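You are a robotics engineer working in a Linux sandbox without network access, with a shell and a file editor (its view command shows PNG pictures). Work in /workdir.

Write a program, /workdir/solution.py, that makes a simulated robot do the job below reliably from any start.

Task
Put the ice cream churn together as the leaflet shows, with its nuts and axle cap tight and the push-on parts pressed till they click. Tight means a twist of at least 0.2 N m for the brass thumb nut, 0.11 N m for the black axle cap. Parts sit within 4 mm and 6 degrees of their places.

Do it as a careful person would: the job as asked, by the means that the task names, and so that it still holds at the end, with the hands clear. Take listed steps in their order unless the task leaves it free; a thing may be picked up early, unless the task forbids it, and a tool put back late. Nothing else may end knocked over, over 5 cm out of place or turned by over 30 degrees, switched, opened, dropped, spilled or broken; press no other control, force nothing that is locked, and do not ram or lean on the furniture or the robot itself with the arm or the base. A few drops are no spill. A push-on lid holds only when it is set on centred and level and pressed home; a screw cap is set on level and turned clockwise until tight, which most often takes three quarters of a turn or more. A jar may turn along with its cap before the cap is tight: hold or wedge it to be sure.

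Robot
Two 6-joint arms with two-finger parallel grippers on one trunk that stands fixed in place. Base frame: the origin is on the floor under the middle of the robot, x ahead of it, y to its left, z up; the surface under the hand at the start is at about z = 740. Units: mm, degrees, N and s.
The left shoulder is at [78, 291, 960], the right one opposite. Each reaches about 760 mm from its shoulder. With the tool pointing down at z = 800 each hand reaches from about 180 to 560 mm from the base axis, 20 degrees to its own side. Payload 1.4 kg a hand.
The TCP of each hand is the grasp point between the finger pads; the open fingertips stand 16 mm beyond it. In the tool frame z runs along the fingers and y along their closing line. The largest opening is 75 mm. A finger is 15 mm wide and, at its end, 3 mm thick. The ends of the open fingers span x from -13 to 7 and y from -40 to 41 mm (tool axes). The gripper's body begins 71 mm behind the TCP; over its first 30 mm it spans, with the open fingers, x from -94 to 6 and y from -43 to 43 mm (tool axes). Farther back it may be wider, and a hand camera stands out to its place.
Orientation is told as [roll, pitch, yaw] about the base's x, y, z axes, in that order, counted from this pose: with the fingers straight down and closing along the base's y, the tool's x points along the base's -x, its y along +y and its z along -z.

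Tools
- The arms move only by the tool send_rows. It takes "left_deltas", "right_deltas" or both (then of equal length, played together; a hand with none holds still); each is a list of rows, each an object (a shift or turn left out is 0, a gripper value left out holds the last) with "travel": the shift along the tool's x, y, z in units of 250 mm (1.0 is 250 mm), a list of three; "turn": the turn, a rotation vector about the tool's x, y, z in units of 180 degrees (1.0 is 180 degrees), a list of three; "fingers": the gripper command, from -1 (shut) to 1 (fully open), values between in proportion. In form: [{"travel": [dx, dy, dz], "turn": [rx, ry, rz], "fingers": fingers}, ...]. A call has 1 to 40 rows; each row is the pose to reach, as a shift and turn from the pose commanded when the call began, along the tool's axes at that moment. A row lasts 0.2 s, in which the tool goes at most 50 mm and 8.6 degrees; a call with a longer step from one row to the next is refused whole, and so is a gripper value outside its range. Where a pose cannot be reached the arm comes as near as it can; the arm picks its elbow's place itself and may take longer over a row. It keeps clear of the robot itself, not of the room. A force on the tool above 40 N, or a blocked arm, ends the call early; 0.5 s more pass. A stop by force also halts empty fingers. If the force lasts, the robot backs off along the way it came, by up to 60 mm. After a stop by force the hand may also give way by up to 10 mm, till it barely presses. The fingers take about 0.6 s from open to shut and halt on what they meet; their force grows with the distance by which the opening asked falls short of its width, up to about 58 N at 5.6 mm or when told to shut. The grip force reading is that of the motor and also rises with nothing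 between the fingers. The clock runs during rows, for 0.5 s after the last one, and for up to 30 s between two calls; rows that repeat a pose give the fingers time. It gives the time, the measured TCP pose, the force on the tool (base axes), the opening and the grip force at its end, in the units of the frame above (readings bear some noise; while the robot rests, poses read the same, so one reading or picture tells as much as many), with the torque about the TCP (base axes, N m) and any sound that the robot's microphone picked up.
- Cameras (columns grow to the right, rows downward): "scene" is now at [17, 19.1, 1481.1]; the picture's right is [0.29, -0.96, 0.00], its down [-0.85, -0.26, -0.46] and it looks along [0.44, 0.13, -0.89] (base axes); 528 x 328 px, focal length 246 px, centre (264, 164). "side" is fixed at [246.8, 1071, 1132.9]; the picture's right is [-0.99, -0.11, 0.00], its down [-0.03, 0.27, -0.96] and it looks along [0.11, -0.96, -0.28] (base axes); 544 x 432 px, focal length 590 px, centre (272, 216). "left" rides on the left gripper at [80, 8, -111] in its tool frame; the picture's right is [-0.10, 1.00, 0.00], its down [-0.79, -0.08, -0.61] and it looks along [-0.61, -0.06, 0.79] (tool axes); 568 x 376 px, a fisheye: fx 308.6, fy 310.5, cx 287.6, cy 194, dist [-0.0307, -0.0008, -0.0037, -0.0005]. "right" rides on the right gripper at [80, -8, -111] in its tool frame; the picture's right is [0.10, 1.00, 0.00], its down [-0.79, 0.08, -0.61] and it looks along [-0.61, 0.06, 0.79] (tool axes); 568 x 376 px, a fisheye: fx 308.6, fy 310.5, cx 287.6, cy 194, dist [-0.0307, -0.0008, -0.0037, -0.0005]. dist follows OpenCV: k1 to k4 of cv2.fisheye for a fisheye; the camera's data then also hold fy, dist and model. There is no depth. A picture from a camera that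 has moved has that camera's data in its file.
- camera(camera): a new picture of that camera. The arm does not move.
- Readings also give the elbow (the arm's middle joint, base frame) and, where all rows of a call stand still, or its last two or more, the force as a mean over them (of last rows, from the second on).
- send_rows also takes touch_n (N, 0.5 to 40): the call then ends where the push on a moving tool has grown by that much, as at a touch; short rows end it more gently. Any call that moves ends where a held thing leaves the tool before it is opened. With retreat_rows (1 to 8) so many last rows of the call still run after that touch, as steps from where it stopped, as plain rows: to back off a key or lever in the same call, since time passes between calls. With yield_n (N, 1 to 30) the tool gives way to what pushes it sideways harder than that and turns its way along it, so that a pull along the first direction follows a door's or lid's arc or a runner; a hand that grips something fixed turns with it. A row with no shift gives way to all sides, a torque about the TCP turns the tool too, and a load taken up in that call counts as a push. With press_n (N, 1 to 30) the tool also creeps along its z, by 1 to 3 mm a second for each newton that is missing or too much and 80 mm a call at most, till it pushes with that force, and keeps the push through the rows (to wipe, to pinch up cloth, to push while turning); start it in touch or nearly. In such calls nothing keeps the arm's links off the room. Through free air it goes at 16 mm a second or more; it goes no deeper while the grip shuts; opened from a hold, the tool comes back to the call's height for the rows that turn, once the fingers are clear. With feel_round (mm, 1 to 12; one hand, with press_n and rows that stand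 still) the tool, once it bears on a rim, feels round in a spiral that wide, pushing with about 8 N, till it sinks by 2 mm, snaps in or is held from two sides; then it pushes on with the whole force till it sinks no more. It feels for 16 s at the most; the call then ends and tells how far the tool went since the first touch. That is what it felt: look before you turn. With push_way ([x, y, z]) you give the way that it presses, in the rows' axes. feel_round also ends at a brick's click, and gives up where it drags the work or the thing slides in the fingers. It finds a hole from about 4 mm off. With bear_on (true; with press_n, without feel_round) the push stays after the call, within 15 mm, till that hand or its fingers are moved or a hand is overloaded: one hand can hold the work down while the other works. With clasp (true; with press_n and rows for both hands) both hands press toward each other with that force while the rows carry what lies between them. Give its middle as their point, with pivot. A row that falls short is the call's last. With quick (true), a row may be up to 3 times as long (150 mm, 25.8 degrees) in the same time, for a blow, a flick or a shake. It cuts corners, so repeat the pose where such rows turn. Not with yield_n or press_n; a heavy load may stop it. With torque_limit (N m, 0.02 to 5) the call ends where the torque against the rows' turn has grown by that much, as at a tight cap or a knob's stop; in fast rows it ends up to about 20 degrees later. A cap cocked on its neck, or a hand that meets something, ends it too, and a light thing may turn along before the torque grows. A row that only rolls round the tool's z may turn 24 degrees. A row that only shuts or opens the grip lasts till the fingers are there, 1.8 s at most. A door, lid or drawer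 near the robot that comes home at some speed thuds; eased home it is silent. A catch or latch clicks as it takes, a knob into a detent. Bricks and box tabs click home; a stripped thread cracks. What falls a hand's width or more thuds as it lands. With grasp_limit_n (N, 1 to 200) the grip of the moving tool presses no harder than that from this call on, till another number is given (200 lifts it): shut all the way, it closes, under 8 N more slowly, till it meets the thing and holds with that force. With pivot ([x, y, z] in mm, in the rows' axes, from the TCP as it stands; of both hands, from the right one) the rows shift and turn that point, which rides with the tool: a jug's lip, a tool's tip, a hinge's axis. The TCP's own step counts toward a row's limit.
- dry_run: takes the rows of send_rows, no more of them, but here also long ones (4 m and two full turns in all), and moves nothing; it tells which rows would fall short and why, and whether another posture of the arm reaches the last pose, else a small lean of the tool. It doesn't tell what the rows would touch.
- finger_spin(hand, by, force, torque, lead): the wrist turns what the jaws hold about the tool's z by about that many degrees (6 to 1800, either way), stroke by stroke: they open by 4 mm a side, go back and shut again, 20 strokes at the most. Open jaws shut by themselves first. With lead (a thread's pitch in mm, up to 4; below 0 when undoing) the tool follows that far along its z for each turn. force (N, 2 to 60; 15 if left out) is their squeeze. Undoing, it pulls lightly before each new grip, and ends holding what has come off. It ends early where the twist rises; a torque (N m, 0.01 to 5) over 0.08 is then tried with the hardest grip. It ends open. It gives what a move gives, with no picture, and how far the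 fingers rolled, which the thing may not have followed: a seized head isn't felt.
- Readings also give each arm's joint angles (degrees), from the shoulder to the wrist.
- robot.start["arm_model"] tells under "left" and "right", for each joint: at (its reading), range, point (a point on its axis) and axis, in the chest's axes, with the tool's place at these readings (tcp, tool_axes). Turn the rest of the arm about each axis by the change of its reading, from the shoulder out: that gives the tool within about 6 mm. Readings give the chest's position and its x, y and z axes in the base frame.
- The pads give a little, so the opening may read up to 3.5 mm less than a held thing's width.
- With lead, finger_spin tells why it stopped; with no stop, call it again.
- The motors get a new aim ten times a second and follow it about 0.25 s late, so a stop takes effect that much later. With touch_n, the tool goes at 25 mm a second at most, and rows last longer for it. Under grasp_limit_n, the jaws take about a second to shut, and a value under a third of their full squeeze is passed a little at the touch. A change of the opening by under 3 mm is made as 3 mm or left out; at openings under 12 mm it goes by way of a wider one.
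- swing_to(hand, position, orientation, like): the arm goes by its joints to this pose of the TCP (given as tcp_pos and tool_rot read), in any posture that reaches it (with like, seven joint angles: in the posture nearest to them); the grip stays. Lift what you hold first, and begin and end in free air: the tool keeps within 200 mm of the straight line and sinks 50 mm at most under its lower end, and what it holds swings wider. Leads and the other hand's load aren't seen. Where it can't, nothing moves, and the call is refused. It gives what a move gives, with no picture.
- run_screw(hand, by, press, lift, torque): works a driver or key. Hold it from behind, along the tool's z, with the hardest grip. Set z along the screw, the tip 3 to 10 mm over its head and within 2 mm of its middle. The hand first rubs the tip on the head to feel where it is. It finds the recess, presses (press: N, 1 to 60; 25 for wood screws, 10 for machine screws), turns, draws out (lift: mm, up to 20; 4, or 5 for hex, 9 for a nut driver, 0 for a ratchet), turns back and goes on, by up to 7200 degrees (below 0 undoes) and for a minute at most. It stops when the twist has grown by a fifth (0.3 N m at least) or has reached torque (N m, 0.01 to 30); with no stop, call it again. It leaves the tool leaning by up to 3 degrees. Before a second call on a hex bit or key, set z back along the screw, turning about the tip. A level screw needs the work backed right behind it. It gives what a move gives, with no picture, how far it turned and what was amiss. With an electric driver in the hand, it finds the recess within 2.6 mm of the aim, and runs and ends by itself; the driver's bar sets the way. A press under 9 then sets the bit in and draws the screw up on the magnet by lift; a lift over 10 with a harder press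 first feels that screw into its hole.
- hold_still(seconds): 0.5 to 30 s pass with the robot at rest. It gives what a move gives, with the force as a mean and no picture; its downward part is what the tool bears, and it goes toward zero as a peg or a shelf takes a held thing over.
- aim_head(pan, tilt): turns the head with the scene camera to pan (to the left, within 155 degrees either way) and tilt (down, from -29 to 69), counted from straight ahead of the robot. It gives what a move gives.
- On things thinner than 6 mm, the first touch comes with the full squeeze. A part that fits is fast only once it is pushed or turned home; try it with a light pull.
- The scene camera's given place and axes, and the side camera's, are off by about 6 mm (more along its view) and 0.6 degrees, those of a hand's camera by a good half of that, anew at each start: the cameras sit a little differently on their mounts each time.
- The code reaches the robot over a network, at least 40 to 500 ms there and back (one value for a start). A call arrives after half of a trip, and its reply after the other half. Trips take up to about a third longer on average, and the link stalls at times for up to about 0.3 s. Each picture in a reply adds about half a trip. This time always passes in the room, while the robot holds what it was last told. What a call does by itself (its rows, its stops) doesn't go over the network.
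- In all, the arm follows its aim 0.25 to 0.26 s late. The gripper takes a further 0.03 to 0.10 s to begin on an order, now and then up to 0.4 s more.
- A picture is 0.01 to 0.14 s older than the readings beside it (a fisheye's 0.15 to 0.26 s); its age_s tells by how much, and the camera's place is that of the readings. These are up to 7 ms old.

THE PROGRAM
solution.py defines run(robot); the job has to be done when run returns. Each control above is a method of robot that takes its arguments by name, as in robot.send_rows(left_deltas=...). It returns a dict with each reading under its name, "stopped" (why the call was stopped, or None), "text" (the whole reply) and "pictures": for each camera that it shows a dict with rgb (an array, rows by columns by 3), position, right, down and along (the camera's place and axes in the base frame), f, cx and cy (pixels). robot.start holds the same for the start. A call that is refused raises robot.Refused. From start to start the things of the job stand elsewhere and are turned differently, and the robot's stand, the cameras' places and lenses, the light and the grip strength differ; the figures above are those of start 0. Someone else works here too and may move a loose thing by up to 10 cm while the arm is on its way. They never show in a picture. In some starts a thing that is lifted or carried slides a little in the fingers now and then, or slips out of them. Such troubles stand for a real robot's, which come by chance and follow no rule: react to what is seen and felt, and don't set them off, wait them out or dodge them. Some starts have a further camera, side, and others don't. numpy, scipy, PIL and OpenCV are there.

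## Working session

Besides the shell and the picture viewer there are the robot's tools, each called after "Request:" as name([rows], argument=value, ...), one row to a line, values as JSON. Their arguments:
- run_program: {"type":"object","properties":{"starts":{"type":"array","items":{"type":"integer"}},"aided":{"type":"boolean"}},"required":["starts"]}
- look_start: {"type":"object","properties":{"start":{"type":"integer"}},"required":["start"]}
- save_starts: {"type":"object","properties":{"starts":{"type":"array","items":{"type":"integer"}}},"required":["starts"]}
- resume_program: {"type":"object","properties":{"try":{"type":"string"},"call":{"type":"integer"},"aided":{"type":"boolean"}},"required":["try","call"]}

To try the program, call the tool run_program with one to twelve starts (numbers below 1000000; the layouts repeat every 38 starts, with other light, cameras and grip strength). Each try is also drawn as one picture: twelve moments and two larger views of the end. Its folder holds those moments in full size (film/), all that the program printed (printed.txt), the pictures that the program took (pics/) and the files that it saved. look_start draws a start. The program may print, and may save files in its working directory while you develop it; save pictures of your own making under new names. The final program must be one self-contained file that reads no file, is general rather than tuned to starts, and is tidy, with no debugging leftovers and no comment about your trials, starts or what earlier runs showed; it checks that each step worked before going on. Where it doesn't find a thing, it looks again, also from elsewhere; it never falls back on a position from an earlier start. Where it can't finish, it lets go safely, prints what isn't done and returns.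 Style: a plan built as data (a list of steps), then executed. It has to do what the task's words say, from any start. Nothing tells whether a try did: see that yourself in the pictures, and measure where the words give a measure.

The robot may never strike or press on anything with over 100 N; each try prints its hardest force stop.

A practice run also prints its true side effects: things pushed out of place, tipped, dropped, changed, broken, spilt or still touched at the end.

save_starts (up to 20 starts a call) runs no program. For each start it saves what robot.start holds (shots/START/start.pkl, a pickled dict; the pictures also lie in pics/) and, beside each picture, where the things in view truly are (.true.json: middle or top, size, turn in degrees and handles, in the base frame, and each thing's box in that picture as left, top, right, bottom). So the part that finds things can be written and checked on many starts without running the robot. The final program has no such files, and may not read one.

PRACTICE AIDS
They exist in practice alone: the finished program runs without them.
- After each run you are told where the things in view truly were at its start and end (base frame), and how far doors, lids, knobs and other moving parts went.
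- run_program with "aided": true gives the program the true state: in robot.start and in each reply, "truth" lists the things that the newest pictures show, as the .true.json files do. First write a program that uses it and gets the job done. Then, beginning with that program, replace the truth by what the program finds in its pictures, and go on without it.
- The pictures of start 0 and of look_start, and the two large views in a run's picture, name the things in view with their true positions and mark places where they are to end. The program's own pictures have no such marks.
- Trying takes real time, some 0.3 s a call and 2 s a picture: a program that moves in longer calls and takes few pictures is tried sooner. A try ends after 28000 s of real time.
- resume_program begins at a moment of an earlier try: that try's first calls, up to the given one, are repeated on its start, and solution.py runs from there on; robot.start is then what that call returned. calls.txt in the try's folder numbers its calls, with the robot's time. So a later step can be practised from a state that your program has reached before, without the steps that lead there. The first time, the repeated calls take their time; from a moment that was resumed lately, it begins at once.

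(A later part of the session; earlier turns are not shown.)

```bash
cd /workdir && cat src/g_arm.py src/h_room.py src/i_survey.py
```

```text
# ---------------------------------------------------------------- moving an arm

WEIGHTS = {"can": 1.6, "dasher": 0.5, "lid": 0.5, "bridge": 1.0}


class Trouble(Exception):
    """A step did not go as planned."""


class Arm:
    """Drives one arm by its joints, making up for their softness and friction."""

    STIFFNESS = np.radians([80, 80, 80, 10, 10, 10])
    FRICTION = np.array([0.25, 0.8, 0.45, 0.45, 0.4, 0.4])
    PARKED = np.array([-50, -5, 100, 80, 90, 0.0])
    WIDEST = 75.0

    def __init__(self, robot, name):
        self.robot, self.name, self.side = robot, name, SIDES[name]
        self.q, self.swing, self.held, self.fingers, self.clicks = np.zeros(6), 0, None, 1.0, 0
        self.base = np.array([60, 300 * self.side])
        self.read(robot.start)
        self.aim, self.drift = self.q, np.eye(4)
        self.lags = np.outer([-1, 1], self.FRICTION)
        picture = self.lens = robot.start["pictures"].get(name) or self.picture()
        u, _, v = np.linalg.svd(np.transpose([picture["right"], picture["down"], picture["along"]]))
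        self.calibration = Calibration(self.side, inv(links(self.side, self.q)[-1]) @ pose(picture["position"], u @ v))

    def read(self, reply):
        roll, pitch, yaw = reply[self.name + "_tool_rot"]
        q = joints_for(self.side, pose(reply[self.name + "_tcp_pos"]) @ rz(yaw) @ ry(pitch) @ rx(roll) @ ry(180))
        if abs(q[0] - self.q[0]) > 0.15:
            self.swing = np.sign(q[0] - self.q[0])
        self.q, self.opening, self.reply = q, reply[self.name + "_gripper_width"], self.listen(reply)

    def listen(self, reply):
        self.clicks += any(word in reply["text"].partition("heard:")[2] for word in ("snap", "click"))
        return reply

    @property
    def tool(self):
        """The tool's true pose; `drift` is what the last picture showed it to be off the calibration."""
        return self.drift @ self.calibration.tool(self.q, self.swing)

    def joints(self, tool):
        return self.calibration.joints(inv(self.drift) @ tool, self.swing)

    def picture(self):
        return self.listen(self.robot.camera(camera=self.name))["pictures"][self.name]

    def look(self):
        return View(self, self.picture())

    def steer_by(self, view):
        self.drift = view.tool @ inv(self.calibration.tool(view.q, view.swing))

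    def play(self, aims, **options):
        """Sends one row for each set of joint aims."""
        aims = np.clip(aims, JOINT_RANGE[:, 0] + 0.3, JOINT_RANGE[:, 1] - 0.3)
        if np.isnan(aims).any():
            raise Trouble("a pose is out of reach")
        batch = 10 if options.get("quick") else 20
        for some in np.split(aims, range(batch, len(aims) - 1, batch)):
            steps = untwist(inv(links(self.side, self.aim)[-1]) @ links(self.side, some)[-1])
            rows = [{"travel": list(s[:3] / 250), "turn": list(s[3:] / 180), "fingers": self.fingers} for s in steps]
            try:
                self.read(self.robot.send_rows(**{self.name + "_deltas": rows}, **options))
            except self.robot.Refused as refusal:
                raise Trouble(f"a move was refused: {refusal}") from refusal
            self.aim = some[-1]
            if self.reply["stopped"] or "out of reach" in self.reply["text"]:
                why = self.reply["stopped"] or "out of reach"
                self.rebase()
                raise Trouble(f"the {self.name} arm was stopped: {why}")

    def rebase(self):
        """Sets the aim to where the arm stands, after the robot has changed it by itself."""
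        self.aim = self.q
        with contextlib.suppress(self.robot.Refused):
            self.read(self.robot.swing_to(hand=self.name, position=self.reply[self.name + "_tcp_pos"],
                                          orientation=self.reply[self.name + "_tool_rot"]))

    def glide(self, aims, speed=1.0, rest=1):
        """Leads the aim through these joint angles at a share of the full speed, then rests some rows."""
        aims = np.vstack([self.aim, aims])
        fine = np.vstack([np.linspace(a, b, 12, endpoint=False) for a, b in zip(aims, aims[1:])] + [aims[-1]])
        tools = links(self.side, np.nan_to_num(fine))[-1]
        steps = untwist(inv(tools[:-1]) @ tools[1:])
        gone = np.r_[0, np.cumsum(np.maximum(norm(steps[:, :3]) / 45, norm(steps[:, 3:]) / 8))] / speed
        marks = np.linspace(0, gone[-1], int(gone[-1]) + 2)[1:]
        self.play(np.transpose([np.interp(np.r_[marks, [gone[-1]] * rest], gone, j) for j in fine.T]), quick=speed > 1)

    def lag(self, way):
        """How far the aim has to lead each joint to move it that way (-1, 0 or 1)."""
        lag = self.lags.mean(0) + way * (self.lags[1] - self.lags[0]) / 2
        if self.held:
            lag = lag + self.effort(apply(self.tool, self.held.middle), WEIGHTS.get(self.held.kind, 0.15) * UP)
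        return lag

    def lead(self, postures, speed=1.0, rest=1, effort=0):
        """Takes the joints through these postures."""
        postures = np.vstack([self.q, postures])
        leads = self.lag(np.sign(np.diff(postures, axis=0))) + effort
        self.glide(np.stack([postures[:-1] + leads, postures[1:] + leads], 1).reshape(-1, 6), speed, rest)

    def move(self, postures, speed=1.0, rest=1):
        """Moves through free air, and learns how far the joints trail their aims."""
        before, goal = np.vstack([self.q, postures])[-2:]
        self.lead(postures, speed, rest)
        for lags, way in zip(self.lags, (-1, 1)):
            lags += 0.6 * np.clip(goal - self.q, -0.3, 0.3) * (np.sign(goal - before) == way)

    def line(self, tool):
        """Postures along the straight line to a pose."""
        way = untwist(inv(self.tool) @ tool)
        return self.joints(self.tool @ twist(np.linspace(0, way, int(norm(way) / 12) + 2)[1:]))

    def slide(self, tool, speed=0.3, rest=1):
        self.lead(self.line(tool), speed, rest)

    def settle(self, tool, point, within, raised=0.0, tries=6):
        """Brings a point of the tool frame exactly to where this pose has it, but for `raised`
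        degrees of the shoulder. The stiff joints stay where they stick once they are near."""
        lift = raised * np.eye(6)[1]
        for _ in range(tries):
            off = self.joints(tool) - self.q - lift
            off[abs(off) < [0.25, 0.15, 0.25, 0.5, 0.5, 0.25]] = 0
            spots = apply(self.drift @ self.calibration.tool(self.q + lift + off + np.eye(3, 6, 3) * [[1], [1], [0]],
                                                             np.sign(off[0]) or self.swing), point)[:, :2]
            slopes, miss = (spots[:2] - spots[2]).T, apply(tool, point)[:2] - spots[2]
            if norm(miss) < within and not off.any():
                break
            trim = np.linalg.solve(slopes.T @ slopes + 0.3 * np.eye(2), slopes.T @ miss)
            off[3:5] += trim * (abs(trim) > within / 8)
            self.move(self.q + off, 0.03)

    def effort(self, point, force, moment=np.zeros(3)):
        """How far the aim has to lead the joints for a force at a point and a moment."""
        return joint_torques(self.side, links(self.side, self.q), point, force, moment) / self.STIFFNESS

    def bear(self, force):
        """Presses what it holds straight down, and eases off in all other directions."""
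        effort = self.effort(apply(self.tool, origin(self.held.pose)), -force * UP)
        self.glide(self.q + self.lag(np.clip(2 * effort, -1, 1)) + effort, 0.1, 2)

    def relax(self):
        self.glide(self.q + self.lag(0), 0.2)

    def open(self, width):
        before, self.fingers = self.fingers, float(min(width, self.WIDEST) * 2 / self.WIDEST - 1)
        if self.fingers != before:
            self.play([self.aim] * 2)

    def shut(self, force):
        self.fingers = -1.0
        self.play([self.aim] * 6, grasp_limit_n=force)


def hand_balls(opening):
    """Balls (x, y, z, radius) in the tool frame that cover fingers, gripper and camera."""
    balls = []
    for z, back, thick, count in [(13, -4.5, 3, 4), (8, -9, 4, 4), (2, -14, 5, 5), (-6, -20, 6.5, 5), (-16, -27, 9, 5),
                                  (-28, -35, 14, 4), (-42, -47, 20, 4), (-58, -68, 26, 4)]:
        balls += [(x, sign * (opening + thick) / 2, z, thick / 2)
                  for x in np.linspace(back, 7 - thick / 2, count) for sign in (-1, 1)]
    balls += [(x, y, -80, 17) for x in (-80, -56, -32, -8) for y in (-40, -20, 0, 20, 40)]
    balls += [(-44, 0, z, 42) for z in (-115, -150, -185)]
    return np.array(balls + [(x, 0, -122, 10) for x in (10, 35, 60)] + [(87, y, -120, 16) for y in (-9, 9)])


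# ---------------------------------------------------------------- keeping clear, and looking

class Room:
    """The arms and everything known to stand around them."""

    def __init__(self, robot):
        self.arms = [Arm(robot, name) for name in SIDES]
        self.things, self.rng = [], np.random.default_rng(0)
        self.spots = self.bare = None

    @property
    def churn(self):
        return [thing for thing in self.things if thing.mounted]

    @property
    def busy_arm(self):
        return max(self.arms, key=lambda arm: norm(arm.q - Arm.PARKED))

    def mounted(self, kind):
        return next(thing for thing in self.churn if thing.kind == kind)

    def shift_churn(self, shift):
        for thing in self.churn:
            thing.pose = shift @ thing.pose

    def others(self, *things):
        return [other for other in self.things if other not in things and not other.holder]

    def bare_around(self, points):
        """How far the bare table reaches around each point."""
        return sample(self.bare, (points[..., :2] - self.spots[0, 0, :2]) / Chart.CELL)

    def clearance(self, arm, q, opening=None, spare=(), load=True):
        """Least gap between the arm, with what it holds, and the things not spared. The gap of the
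        upper parts counts less, since they are less surely placed."""
        frames = arm.calibration.stand @ np.array(links(arm.side, np.nan_to_num(q) + arm.calibration.zeros))
        balls = hand_balls(arm.opening if opening is None else opening)
        if arm.held and load:
            hull = arm.held.shape.hull
            hull = apply(arm.held.pose, hull[::len(hull) // 70 + 1])
            balls = np.r_[balls, np.c_[hull, np.zeros(len(hull))]]
        forearm = np.linspace(origin(frames[2]), origin(frames[3]), 6, axis=-2)
        points = np.concatenate([apply(frames[-1], balls[:, :3]), forearm], -2)
        radii = np.r_[balls[:, 3] + 4 * (balls[:, 2] < -50), [50] * 6]
        body = [norm(np.maximum(points[..., ::2] - [155, 880], 0)) - 18, norm(points[..., :2]) - 45,
                norm(points[..., :2] - [60, -300 * arm.side]) - 70]
        gaps = np.min(body, 0) - radii
        gaps = np.minimum(gaps, points[..., 2] - np.where((radii < 3) & ("table" in spare), TABLE, BOARD + radii))
        for thing in self.things:
            if thing not in spare and not thing.holder:
                near = norm(points - thing.middle) < thing.shape.radius + radii + 25
                if near.any():
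                    gaps[near] = np.minimum(gaps[near], thing.distance(points[near]) - np.broadcast_to(radii, near.shape)[near])
        return gaps.min(-1)

    def passable(self, arm, a, b, gaps):
        """Whether the way between two postures keeps clear; near its ends their own gaps will do."""
        length = norm((b - a) * [8, 8, 6, 4, 3, 2])
        gone = np.linspace(0, length, int(length / 12) + 3)
        need = [np.interp(far, (0, 50, 160), (min(gap - 0.5, 6), np.clip(gap - 0.5, 2, 8), 15))
                for gap, far in zip(gaps, (gone, gone[::-1]))]
        return (self.clearance(arm, np.linspace(a, b, len(gone))) >= np.minimum(*need)).all()

    def route(self, arm, goal):
        ends = np.array([arm.q, goal])
        gaps = self.clearance(arm, ends)
        if self.passable(arm, *ends, gaps):
            return [goal]
        for size in (3, 6, 10, 15, 22, 30):
            stops = []
            for end, gap in zip(ends, gaps):
                near = end + size * self.rng.normal([0, -1, 0, 0, 0, 0], [0.5, 0.5, 0.8, 1, 0.3, 0.3], (16, 6))
                tool = links(arm.side, end)[-1]
                near = np.r_[joints_for(arm.side, np.array([at(z=5 * size) @ tool, tool @ at(z=-5 * size)])), near]
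                near = near[joint_margin(near) > 1]
                stops.append([q for q in near[self.clearance(arm, near) > 20][:5] if self.passable(arm, end, q, (gap, 20))])
            for a, b in sorted(itertools.product(*stops), key=lambda pair: norm(pair[0] - pair[1])):
                if self.passable(arm, a, b, (20, 20)):
                    return [a, b, goal]
        raise Trouble("no clear way was found")

    def go(self, arm, goal, rest=1):
        """Moves to a posture along a clear way."""
        way, arm.drift = self.route(arm, goal), np.eye(4)
        arm.move(way, 0.7 if arm.held else 1, rest)

    def make_way(self, arm=None):
        """Parks all arms but this one."""
        for other in self.arms:
            if other is not arm and norm(other.q - Arm.PARKED) > 5:
                self.go(other, Arm.PARKED)

    def rise(self, arm):
        """Lifts the hand straight up, till it is clear or can go no higher."""
        way = arm.joints(at(z=np.arange(10, 150, 10)) @ arm.tool)
        way = way[np.minimum.accumulate(joint_margin(way)) > 0]
        if len(way):
            arm.lead(way[:1 + np.minimum(self.clearance(arm, way), 25).argmax()], 0.2)

    def viewpoints(self, arm, marks, distance, count, like):
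        """Clear postures, not far from `like`, that show the marks from different sides."""
        n, middle, mount = 3000, marks.mean(0), arm.calibration.mount
        out = heading(middle - [60, 300 * arm.side, 0])
        lean = rz(out) @ ry(-self.rng.uniform(-10, 45, n)) @ rx(self.rng.normal(0, 12, n))
        facing = lean @ rz(self.rng.uniform(-115, 115, n)) @ ry(180) @ pose(rotation=mount[:3, :3])
        ray = unit(np.c_[self.rng.normal(0, 0.15, n), self.rng.uniform(-0.45, 0.05, n), np.ones(n)])
        cameras = pose(middle) @ facing @ pose(-ray * distance * self.rng.uniform(0.9, 1.35, (n, 1)))
        q = arm.calibration.rough_joints(cameras @ inv(mount))
        ways = unit(origin(cameras) - middle)
        keep = np.flatnonzero((joint_margin(q) > 3) & (ways[:, 2] > 0.4))[:400]
        keep = keep[self.clearance(arm, q[keep]) > 20]
        if not len(keep):
            raise Trouble("there is no place to look from")
        q, cameras, ways = q[keep], cameras[keep], ways[keep]
        p = apply(inv(cameras), marks).reshape(-1, 3)
        lens = View(arm, arm.lens)
        seen = sample(lens.clear, lens.project(p)) > 0
        for thing in self.things:
            if thing.holder is arm:
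                seen &= ~thing.shape.hides(apply(inv(thing.pose) @ mount, p), origin(inv(thing.pose) @ mount))
            elif not thing.holder and thing.kind != "cover":
                eyes = np.repeat(origin(inv(thing.pose) @ cameras), len(marks), 0)
                seen &= ~thing.shape.hides(np.tile(apply(inv(thing.pose), marks), (len(q), 1)), eyes)
        merit = 3 * seen.reshape(len(q), -1).mean(1) - norm(q - like) / 120 - norm(origin(cameras) - middle) / distance
        chosen = []
        for _ in range(count):
            chosen.append(merit.argmax())
            merit = merit - 1.2 * np.exp(-(angle(ways, ways[chosen[-1]]) / 28) ** 2)
        return q[chosen[::-1]]

    def look_at(self, arm, marks, distance, count, like):
        views = []
        for q in self.viewpoints(arm, marks, distance, count, like):
            self.go(arm, q, rest=3)
            views.append(arm.look())
        return views


# ---------------------------------------------------------------- taking stock

SURVEY = {
    "left": [(-33, 30, 81, 79, 53, 92), (13, 10, 96, 72, 59, 109), (35, 12, 76, 73, 99, 97), (37, -1, 109, 64, 112, 82),
             (60, 16, 98, 72, 130, -109), (47, 19, 79, 70, 122, -105), (0, 17, 83, 81, 128, -96),
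             (-25, -6, 119, 30, 99, -107), (-29, -11, 105, 59, 88, -76), (-22, 8, 80, 84, 90, 0), (-5, 5, 88, 78, 83, -10)],
    "right": [(-33, 30, 81, 79, 53, 92), (-10, 5, 90, 75, 80, 70), (13, 10, 96, 72, 59, 109), (35, 12, 76, 73, 99, 97),
              (37, -1, 109, 64, 112, 82), (35, 10, 78, 84, 90, 0), (60, 16, 98, 72, 130, -109),
              (47, 19, 79, 70, 122, -105), (40, -6, 119, 45, 99, -107), (25, -11, 105, 69, 88, -56), (8, 8, 82, 82, 83, 10)],
}
STOCK = ["pail", "bridge", "large gear", "crank", "nut", "nut", "small gear", "grip", "lid", "can", "dasher", "cap", "cover"]
GOOD_MATCH = 0.17
WHOLE_TABLE = (150, -650), (880, 750)


def survey(room):
    """Looks over the table with both hands, calibrates them and finds every part."""
    views = []
    for arm in room.arms:
        arm.move(Arm.PARKED)
    for arm in room.arms:
        for q in SURVEY[arm.name]:
            arm.move(q, rest=3)
            views.append(arm.look())
        arm.move(Arm.PARKED)
        calibrate_mount(arm, [view for view in views if view.arm is arm])
    calibrate_by_details(room.arms, views)
    room.things = [find_leaflet(Chart(views, (420, -550), (1000, 750)))]
    chart = Chart(views, *WHOLE_TABLE)
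    room.spots, room.bare = chart.spots, bare_table(chart)
    for kind in STOCK:
        room.things.append(search(chart, kind, room.things, [LYING if kind == "grip" else UPRIGHT]))
    parts = room.things[1:]
    parts[0].expect(at(*origin(parts[0].pose)[:2], TABLE) @ rz(heading(axis(parts[0].pose, 0))), (8, 8, 0.3, 0.1, 0.1, 30))
    adjust(views, parts, (3, 2, 2), parts, room.arms)
    for part in parts[1:]:
        part.expect_at_rest(0.5)
    adjust(views, parts, (2, 1.5, 1.5), parts, room.arms)


def search_table(room, thing):
    """Looks over the whole table again, from new places, for a part that is lost."""
    views = []
    for arm in room.arms:
        room.make_way(arm)
        for q in SURVEY[arm.name] + room.rng.uniform(-3, 3, (len(SURVEY[arm.name]), 6)):
            if room.clearance(arm, q) > 20:
                room.go(arm, q, rest=3)
                views.append(arm.look())
    found = search(Chart(views, *WHOLE_TABLE), thing.kind, room.others(thing), RESTS, thing.hints)
    if not found or found.match < 0.6 * GOOD_MATCH:
        raise Trouble(f"the {thing.kind} is nowhere to be seen")
    thing.pose = found.pose
```

```bash
cd /workdir && cat src/j_grasp.py src/k_handle.py
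```

```text
# ---------------------------------------------------------------- choosing grasps

PAD = np.array([-0.5, 0, 9])
ROUND, ACROSS = tuple(range(0, 360, 15)), (0, 180)


@dataclass(frozen=True)
class Hold:
    """A way to hold a part: where the pads' ends meet it, how wide it is there, and the grip force."""
    point: tuple
    width: float
    force: float = 50
    yaws: tuple = ROUND
    tilts: range = range(-50, 55, 5)
    around: tuple = (0,)
    cost: float = 0
    roll: float = 0

    @property
    def slack(self):
        """How much wider a part is to fingers that meet it askew."""
        return round(12 * abs(np.sin(np.radians(2 * self.roll))))

    def met(self, opening):
        return max(self.width - 4, 1) < opening < self.width + self.slack + 3

    def tool(self, yaw, tilt):
        """The tool's pose in the part's frame. A tilted finger holds higher, since its corner dips."""
        return (pose(self.point) @ rx(self.roll) @ at(z=4 * abs(np.sin(np.radians(tilt))))
                @ rz(yaw) @ ry(180 - tilt) @ pose(-PAD))


HOLDS = {
    "pail": [Hold((0, 73.3, 99), 9, 58, ACROSS, range(0, 60, 5), ROUND)],
    "can": [Hold((0, 40.5, 91), 4, 50, ACROSS, range(0, 75, 5), ROUND)],
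    "dasher": [Hold((0, 0, 79), 14), Hold((0, 0, 112), 8, tilts=range(0, 85, 5), cost=0.5)],
    "lid": [Hold((0, 0, 16.5), 26)],
    "bridge": [Hold((x, 0, 8.5), 54, yaws=ACROSS, cost=abs(x - 10) / 40) for x in (-10, 10, 25, 50)]
    + [Hold((36, 0, 22), 8, 58, cost=1)],
    "nut": [Hold((0, 0, 9), 26)],
    "large gear": [Hold((0, 0, 18), 20.6)],
    "small gear": [Hold((0, 0, 7.6), 24)],
    "cover": [Hold((x, 0, 12), 60, 35, ACROSS, cost=abs(x) / 20) for x in (-15, 0, 15)],
    "crank": [Hold((0, 0, 7.6), 28, yaws=tuple(yaw for yaw in ROUND if abs(wrap(yaw, 180)) < 50))],
    "cap": [Hold((0, 0, 8), 23.6)],
    "grip": [Hold((0, 0, 20), 23, tilts=range(-90, 150, 5)), Hold((0, 0, 8), 22, tilts=range(30, 150, 5), cost=1),
             Hold((0, 0, 19), 38, 20, ACROSS, range(1), range(0, 360, 3), cost=4, roll=90)]
    + [Hold((0, 0, 19), width, 30, ACROSS, range(-150, 155, 4), range(0, 360, 4), cost=7, roll=roll)
       for width, roll in ((23, 33), (38, 70), (38, 55))],
}


@dataclass
class Grasp:
    """`tool` is the tool's pose in the part's frame; `ends` are the poses that the part may be taken to."""
    cost: float = np.inf
    arm: Arm = None
    hold: Hold = None
    tool: np.ndarray = None
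    ends: np.ndarray = None

    def __lt__(self, other):
        return self.cost < other.cost


@cache
def hold_poses(kind, hold):
    """The tool's poses in the part's frame in which the open hand clears the part."""
    around, yaw, tilt = grid(hold.around, hold.yaws, hold.tilts)
    tools = rz(around) @ hold.tool(yaw, tilt)
    balls = hand_balls(hold.width + hold.slack + 10)
    return tools[(SHAPES[kind].distance(apply(tools, balls[:, :3])) - balls[:, 3]).min(1) > 1.5]


def strain(arm, tools, rise):
    """How awkward it is to be at these tool poses and `rise` above them; infinite where it can't be done."""
    margin = np.minimum(*[joint_margin(arm.calibration.rough_joints(at(z=z) @ tools)) for z in (0, rise)])
    return np.where(margin > 2, 6 / np.maximum(margin, 1), np.inf) + (angle(axis(tools), -UP) / 40) ** 2


def crowding(room, arm, tools, opening, spare):
    gap = room.clearance(arm, arm.calibration.rough_joints(tools), opening, (*spare, "table"), load=False)
    return np.where(gap > 0.5, 3 / np.clip(gap, 0.5, 8), np.inf)


def blindness(room, tools):
    """From 0 to 1: how much the fingers stand between their camera and the churn."""
    return np.clip(dot(axis(tools, 0)[..., :2], (origin(tools) - room.mounted("pail").middle)[..., :2]) / 90, 0, 1)


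def cheapest(costs, surcharge, batch=40, rounds=12):
    """Cost and index of the best choice, working out the slow surcharge only where it can matter."""
    order, best = np.argsort(costs)[:batch * rounds], (np.inf, 0)
    for some in np.split(order, range(batch, len(order), batch)):
        some = some[costs[some] < best[0] - 0.5]
        if len(some):
            best = min(best, *zip(costs[some] + surcharge(some), some))
    return best


def plan_grasp(room, thing, start, ends, rise, arms):
    """The best grasp to take a part from its start to one of the ends, coming from `rise` above it."""
    best, moving = Grasp(), room.churn if thing.mounted else [thing]
    for arm, hold in itertools.product(arms, HOLDS[thing.kind]):
        if hold.cost > best.cost or hold.slack and ends[0, 2, 2] > 0.7:
            continue
        tools = hold_poses(thing.kind, hold)
        first = hold.cost + np.maximum(strain(arm, start @ tools, 12), strain(arm, start @ tools @ at(z=-32), 0))
        for back in (0, 32):
            tools, first = tools[first < np.inf], first[first < np.inf]
            if len(tools):
                first += crowding(room, arm, start @ tools @ at(z=-back), hold.width + hold.slack + 16, [thing]) / 2
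        tools, first = tools[first < np.inf], first[first < np.inf]
        if len(tools):
            lasts = (ends @ tools[:, None]).reshape(-1, 4, 4)
            cost, choice = cheapest(np.repeat(first, len(ends)) + 2 * strain(arm, lasts, rise) + blindness(room, lasts),
                                    lambda some: crowding(room, arm, lasts[some], hold.width + 8, moving))
            best = min(best, Grasp(cost, arm, hold, tools[choice // len(ends)], ends))
    return best


def resting(kind, rests):
    """Poses of a part that rests these ways up on the table, with its middle over the origin."""
    rests = rests @ pose(-SHAPES[kind].centre)
    return at(z=TABLE - apply(rests, SHAPES[kind].hull)[..., 2].min(-1)) @ rests


def free_spots(room, thing):
    """A few places on the bare table where a part can wait, within easy reach of either arm or both."""
    spots = room.spots[::5, ::5].reshape(-1, 3)
    reach = norm(thing.shape.hull[:, :2] - thing.shape.centre[:2]).max()
    spots = spots[room.bare_around(spots) > reach + 25]
    gap = np.min([other.distance(spots + z * UP) for other in room.others(thing) for z in (BOARD + 5, BOARD + 115)], 0)
    spots, gap = spots[gap > reach + 25], gap[gap > reach + 25] - reach
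    far = np.array([abs(norm(spots[:, :2] - arm.base) - 400) + np.maximum(130 - gap, 0) for arm in room.arms])
    return spots[np.unique([cost.argmin() for cost in (*far, far.max(0))])] if len(spots) else spots


def plan_move(room, thing, seats, rise, arms):
    """The grasp that takes a part to its seat or, where that is awkward, to a place from where it is easy."""
    best = direct = plan_grasp(room, thing, thing.pose, seats, rise, arms)
    least = direct.cost - 1
    if least < 6.5:
        return best
    rests = rz(np.arange(0, PERIODS[thing.kind], 45))
    if thing.pose[2, 2] < 0.7:
        rests = np.r_[rests, rz(np.arange(0, 360, 45)) @ LYING]
    for spot, rest in itertools.product(free_spots(room, thing), resting(thing.kind, rests)):
        place = pose(spot) @ rest
        ends = place @ rz(np.arange(0, 360, 15 if PERIODS[thing.kind] < 90 else PERIODS[thing.kind]))
        onward = plan_grasp(room, thing, place, seats, rise, room.arms).cost
        if onward < least:
            first = plan_grasp(room, thing, thing.pose, ends, 15, arms)
            if first.cost / 2 + onward < least:
                best, least = first, first.cost / 2 + onward
    return best


def pail_trouble(room, places):
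    """How hard it would be to work on the pail at these poses."""
    loose, cost = [thing for thing in room.things if not thing.mounted], 0
    for arm in room.arms:
        out = origin(places)[..., :2] - arm.base
        crosswise = np.sin(np.radians(heading(out) - heading(axis(places, 0)))) ** 2
        share = sum(np.sign(thing.middle[1]) == arm.side for thing in loose if thing.kind in HOLDS) / 8
        cost = cost + share * (np.maximum(norm(out) - 420, 0) / 50) ** 2 * (1 + crosswise)
    for thing in loose:
        gap = norm(origin(places)[..., None, :2] - apply(thing.pose, thing.shape.hull[::9])[:, :2]).min(-1)
        cost = cost + (np.maximum(165 - gap, 0) / 35) ** 2
    return cost + (np.maximum(300 - origin(places)[..., 0], 0) / 30) ** 2


def better_pail_place(room):
    """A pose to which the pail is worth dragging across the bare table, or None."""
    start = level(room.mounted("pail").pose)
    shifts = np.c_[*grid(range(-200, 50, 10), range(-200, 200, 10), 0)]
    ways = origin(start) + np.linspace(0 * shifts, shifts, 8)
    room_left = [room.bare_around(ways) - 85]
    room_left += [thing.distance(ways + 15 * UP) - (115 if thing.shape.radius > 60 else 85) for thing in room.others(*room.churn)]
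    shifts = shifts[np.all([left >= np.minimum(left[0] - 1, 0) for left in room_left], (0, 1))]
    which, spin = grid(range(len(shifts)), range(-60, 61, 15))
    places = pose(shifts[which]) @ start @ rz(spin)
    costs = pail_trouble(room, places) + norm(shifts[which]) / 80 + abs(spin) / 90
    return places[costs.argmin()] if costs.min() < pail_trouble(room, start) - 1.5 else None


def plan_stroke(room, thing, place):
    """The arm, and the tool's poses every 3 degrees in the part's frame, for the best clockwise stroke."""
    hold, best = HOLDS[thing.kind][0], (0, None, None)
    for arm, tilt in itertools.product(room.arms, range(-10, 55, 5)):
        tools = hold.tool(np.arange(540, 0, -3), tilt)
        good = np.min([joint_margin(arm.calibration.rough_joints(at(z=z) @ place @ tools)) for z in (0, 30)], 0) > 6
        if good.any():
            good[good] = crowding(room, arm, place @ tools[good], hold.width + 12, [thing]) < np.inf
        for ok, run in itertools.groupby(range(len(tools)), good.__getitem__):
            run = list(run)
            run = run[max(len(run) - 61, 0) // 2:][:61]
            if ok and len(run) > 6 and len(run) / (1 + abs(tilt) / 30) > best[0]:
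                best = len(run) / (1 + abs(tilt) / 30), arm, tools[run]
    if not best[0]:
        raise Trouble(f"no hand can turn the {thing.kind}")
    return best[1:]


# ---------------------------------------------------------------- picking up and putting down

def marks_of(thing):
    points = thing.shape.outline(thing.shape.centre + 300 * thing.pose[2, :3] + 1)[0]
    return apply(thing.pose, points[::len(points) // 20 + 1])


def locate_part(room, thing, views, reach):
    """Looks for a loose part within reach of where it was, first the same way up. Tells whether it is there."""
    chart = Chart(views, thing.middle - reach, thing.middle + reach)
    for rests, need in (RESTS[[round(angle(axis(thing.pose), UP) / 90)]], 1.5 * GOOD_MATCH), (RESTS, GOOD_MATCH):
        found = search(chart, thing.kind, room.others(thing), rests, [thing.pose, *thing.hints])
        if found and found.match > need:
            thing.pose = found.pose
            return True
    return False


def locate_churn(room, pail, views, reach):
    """Measures all that is mounted, after a search if the pail has been moved. Tells whether it is there."""
    def locked():
        for view in views:
            view.nudge = np.zeros(6)
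            view.place()
        return np.median([lock_on(view, room.churn, room.things) for view in views]) > 0.28

    if not locked():
        found = search(Chart(views, pail.middle - reach, pail.middle + reach), "pail", room.others(*room.churn), [UPRIGHT])
        if not found:
            return False
        shifts = at(*found.middle[:2], pail.pose[2, 3]) @ rz(np.arange(360)) @ inv(level(pail.pose))
        shift = shifts[sum(edge_score(views, thing.kind, shifts @ thing.pose) for thing in room.churn).argmax()]
        room.shift_churn(shift)
        if not locked():
            room.shift_churn(inv(shift))
            return False
    for view in views:
        view.scatter = View.SCATTER
    for reaches in (2,), (3, 2, 1.5):
        for thing in room.churn:
            thing.expect(level(thing.pose), SEATED)
        adjust(views, room.churn, reaches, room.things)
    return True


def seek_out(room, arm, thing, like, locate):
    """Finds a thing near where it was last seen and returns close views of it, or None.
    Where it has gone, looks again from farther off."""
    extra = 0
    room.make_way(arm)
    arm.open(Arm.WIDEST)
    for _ in range(5):
        middle = thing.middle
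        views = room.look_at(arm, marks_of(thing), 150 + thing.shape.radius + extra, 3, like)
        if not locate(room, thing, views, thing.shape.radius + 70 + extra):
            if extra > 150:
                break
            extra += 100
        elif extra or norm(thing.middle - middle) > 25:
            extra = 0
        else:
            return views
    return None


def inspect(room, arm, thing, like):
    if views := seek_out(room, arm, thing, like, locate_part):
        thing.expect_at_rest(1)
        adjust(views, [thing], (2, 1.5, 1.5), room.things)
    return views


def inspect_churn(room, arm):
    if views := seek_out(room, arm, room.mounted("pail"), arm.q, locate_churn):
        return views
    raise Trouble("the pail is nowhere to be seen")


def take_hold(room, thing, grasp, views):
    """Brings the open fingers to a part, with a last look from close by, and shuts them on it."""
    arm, group = grasp.arm, room.churn if thing.mounted else [thing]
    arm.open(grasp.hold.width + grasp.hold.slack + 16)
    room.go(arm, arm.joints(thing.pose @ grasp.tool @ at(z=-32)), rest=3)
    view, match = arm.look(), thing.match
    if lock_on(view, group, room.things) < 0.5 * match and thing.sightings > 30:
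        raise Trouble(f"the {thing.kind} has moved")
    if not thing.mounted:
        view.scatter = 1.5 * View.SCATTER
        thing.expect_at_rest(1)
        adjust(views + [view], [thing], (2, 1.5), room.things)
    arm.steer_by(view)
    tool = thing.pose @ grasp.tool
    arm.slide(tool, 0.2)
    arm.settle(tool, PAD, 0.6, tries=3)
    if norm(apply(arm.tool, PAD) - apply(tool, PAD)) > 4.5:
        raise Trouble(f"the fingers did not get to the {thing.kind}")
    arm.shut(grasp.hold.force)
    if not grasp.hold.met(arm.opening):
        raise Trouble(f"the fingers missed the {thing.kind}")


def fit_in_hand(room, thing, view, spread):
    """Fits a held part to a view. Returns how far it is off its expected place, along the camera's ray and across."""
    start, mount, found = thing.pose, view.arm.calibration.mount, []
    for move in likely_moves(view, [thing], room.things, spread, inv(mount) @ pose(PAD)):
        thing.pose = mount @ move @ inv(mount) @ start
        adjust([view], [thing], (3, 2, 1.5), room.things, steady=True)
        found.append((thing.match * (0.92 if found else 1), thing.pose))
    thing.match, thing.pose = max(found, key=lambda pair: pair[0])
    off = thing.middle - apply(thing.expected, thing.shape.centre)
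    return dot(off, thing.ray), norm(np.cross(off, thing.ray))


def pick(room, thing, grasp, views):
    arm = grasp.arm
    take_hold(room, thing, grasp, views)
    off = (apply(inv(arm.tool) @ thing.pose @ grasp.tool, PAD) - PAD) * [1, 0, 1]
    arm.held, thing.holder, thing.hold, thing.farther = thing, arm, grasp.hold, 0
    thing.pose = pose(off) @ inv(grasp.tool)
    thing.expect(thing.pose, IN_HAND, grasp.tool @ pose(PAD))
    thing.farther = np.clip(fit_in_hand(room, thing, arm.look(), IN_HAND)[0], -3.5, 3.5)
    thing.pose = pose(-thing.farther * thing.ray) @ thing.pose
    thing.expect(thing.pose, IN_HAND, thing.frame)
    room.rise(arm)


def follow(room, thing, view):
    """Measures a held part again, since it may have slid in the fingers. A small shift that shows
    only in its size is not to be trusted."""
    if not thing.hold.met(view.opening):
        raise Trouble(f"the {thing.kind} has slipped")
    match = thing.match
    along, across = fit_in_hand(room, thing, view, IN_HAND)
    if thing.match < 0.7 * match:
        along, across = fit_in_hand(room, thing, view, (6, 0.3, 6, 2, 12, 2))
    if across < 1.2 and abs(along) < 3.5:
        thing.pose = pose(-along * thing.ray) @ thing.pose


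def release(room, arm):
    """Eases off, opens the fingers and lifts them clear."""
    arm.relax()
    if thing := arm.held:
        thing.pose, thing.holder, arm.held = arm.tool @ thing.pose, None, None
    arm.open(arm.opening + 12)
    room.rise(arm)


def easiest(room, arm, ends, rise):
    """Which of the ends the held part is best taken to."""
    tools = ends @ inv(arm.held.pose)
    gaps = room.clearance(arm, arm.calibration.rough_joints(tools), arm.opening + 8, ["table"], load=False)
    margin = np.minimum(*[joint_margin(arm.calibration.rough_joints(at(z=z) @ tools)) for z in (0, rise)])
    ease = np.minimum(margin, 3 * (gaps + 2))
    if ease.max() <= 0:
        raise Trouble(f"the {arm.held.kind} sits badly in the fingers")
    return (10 / np.maximum(ease, 0.01) + blindness(room, tools)).argmin()


def put_down(room, arm, ends):
    """Sets the held part on the table."""
    thing = arm.held
    end = ends[easiest(room, arm, ends, 22)]
    room.go(arm, arm.joints(at(z=22) @ end @ inv(thing.pose)), rest=3)
    if thing.hold.met(arm.opening):
        follow(room, thing, arm.look())
    arm.slide(end @ inv(thing.pose), 0.1)
    arm.bear(1.5)
    release(room, arm)


def set_aside(room, arm):
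    """Puts the held part on a free spot, upright if that can be done."""
    thing = arm.held
    spots = pose(free_spots(room, thing))[:, None]
    for rest in RESTS:
        with contextlib.suppress(Trouble):
            return put_down(room, arm, (spots @ resting(thing.kind, rz(ROUND) @ rest)).reshape(-1, 4, 4))
    raise Trouble(f"there is no place for the {thing.kind}")


def fetch(room, thing, step):
    """Takes a part in a grasp that can set it on its seat, by way of the table if need be."""
    seats = step.seats(room)
    for _ in range(5):
        grasp = plan_move(room, thing, seats, step.rise, room.arms)
        arm = grasp.arm or min(room.arms, key=lambda arm: norm(arm.base - thing.middle[:2]))
        views = inspect(room, arm, thing, arm.joints(thing.pose @ grasp.tool) if grasp.arm else arm.q)
        if not views:
            search_table(room, thing)
        elif (grasp := plan_move(room, thing, seats, step.rise, [arm])).arm:
            pick(room, thing, grasp, views)
            if grasp.ends is seats:
                return
            put_down(room, arm, grasp.ends)
    raise Trouble(f"no hand can take the {thing.kind} to its place")


def draw_near(room):
    """Drags the pail to where the hands can work on it, if it stands badly."""
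    pail, goal = room.mounted("pail"), better_pail_place(room)
    if goal is None or not (arm := plan_grasp(room, pail, pail.pose, goal[None], 20, room.arms).arm):
        return
    start, views = pail.middle, inspect_churn(room, arm)
    grasp = plan_grasp(room, pail, pail.pose, goal[None], 20, [arm])
    if norm(pail.middle - start) > 10 or not grasp.arm:
        raise Trouble("the pail has moved")
    take_hold(room, pail, grasp, views)
    tool = inv(pail.pose) @ arm.tool
    goal[2, 3] = pail.pose[2, 3]
    arm.lead(arm.joints(pail.pose @ twist(np.linspace(0, untwist(inv(pail.pose) @ goal), 12)[1:]) @ tool), 0.12)
    for _ in range(4):
        if norm(origin(arm.tool @ inv(tool)) - origin(goal)) > 10:
            arm.glide(arm.aim + 0.6 * (arm.joints(goal @ tool) - arm.q), 0.1)
    shift = level(arm.tool @ inv(tool)) @ inv(level(pail.pose))
    shift[2, 3] = 0
    room.shift_churn(shift)
    release(room, arm)
    inspect_churn(room, arm)
```

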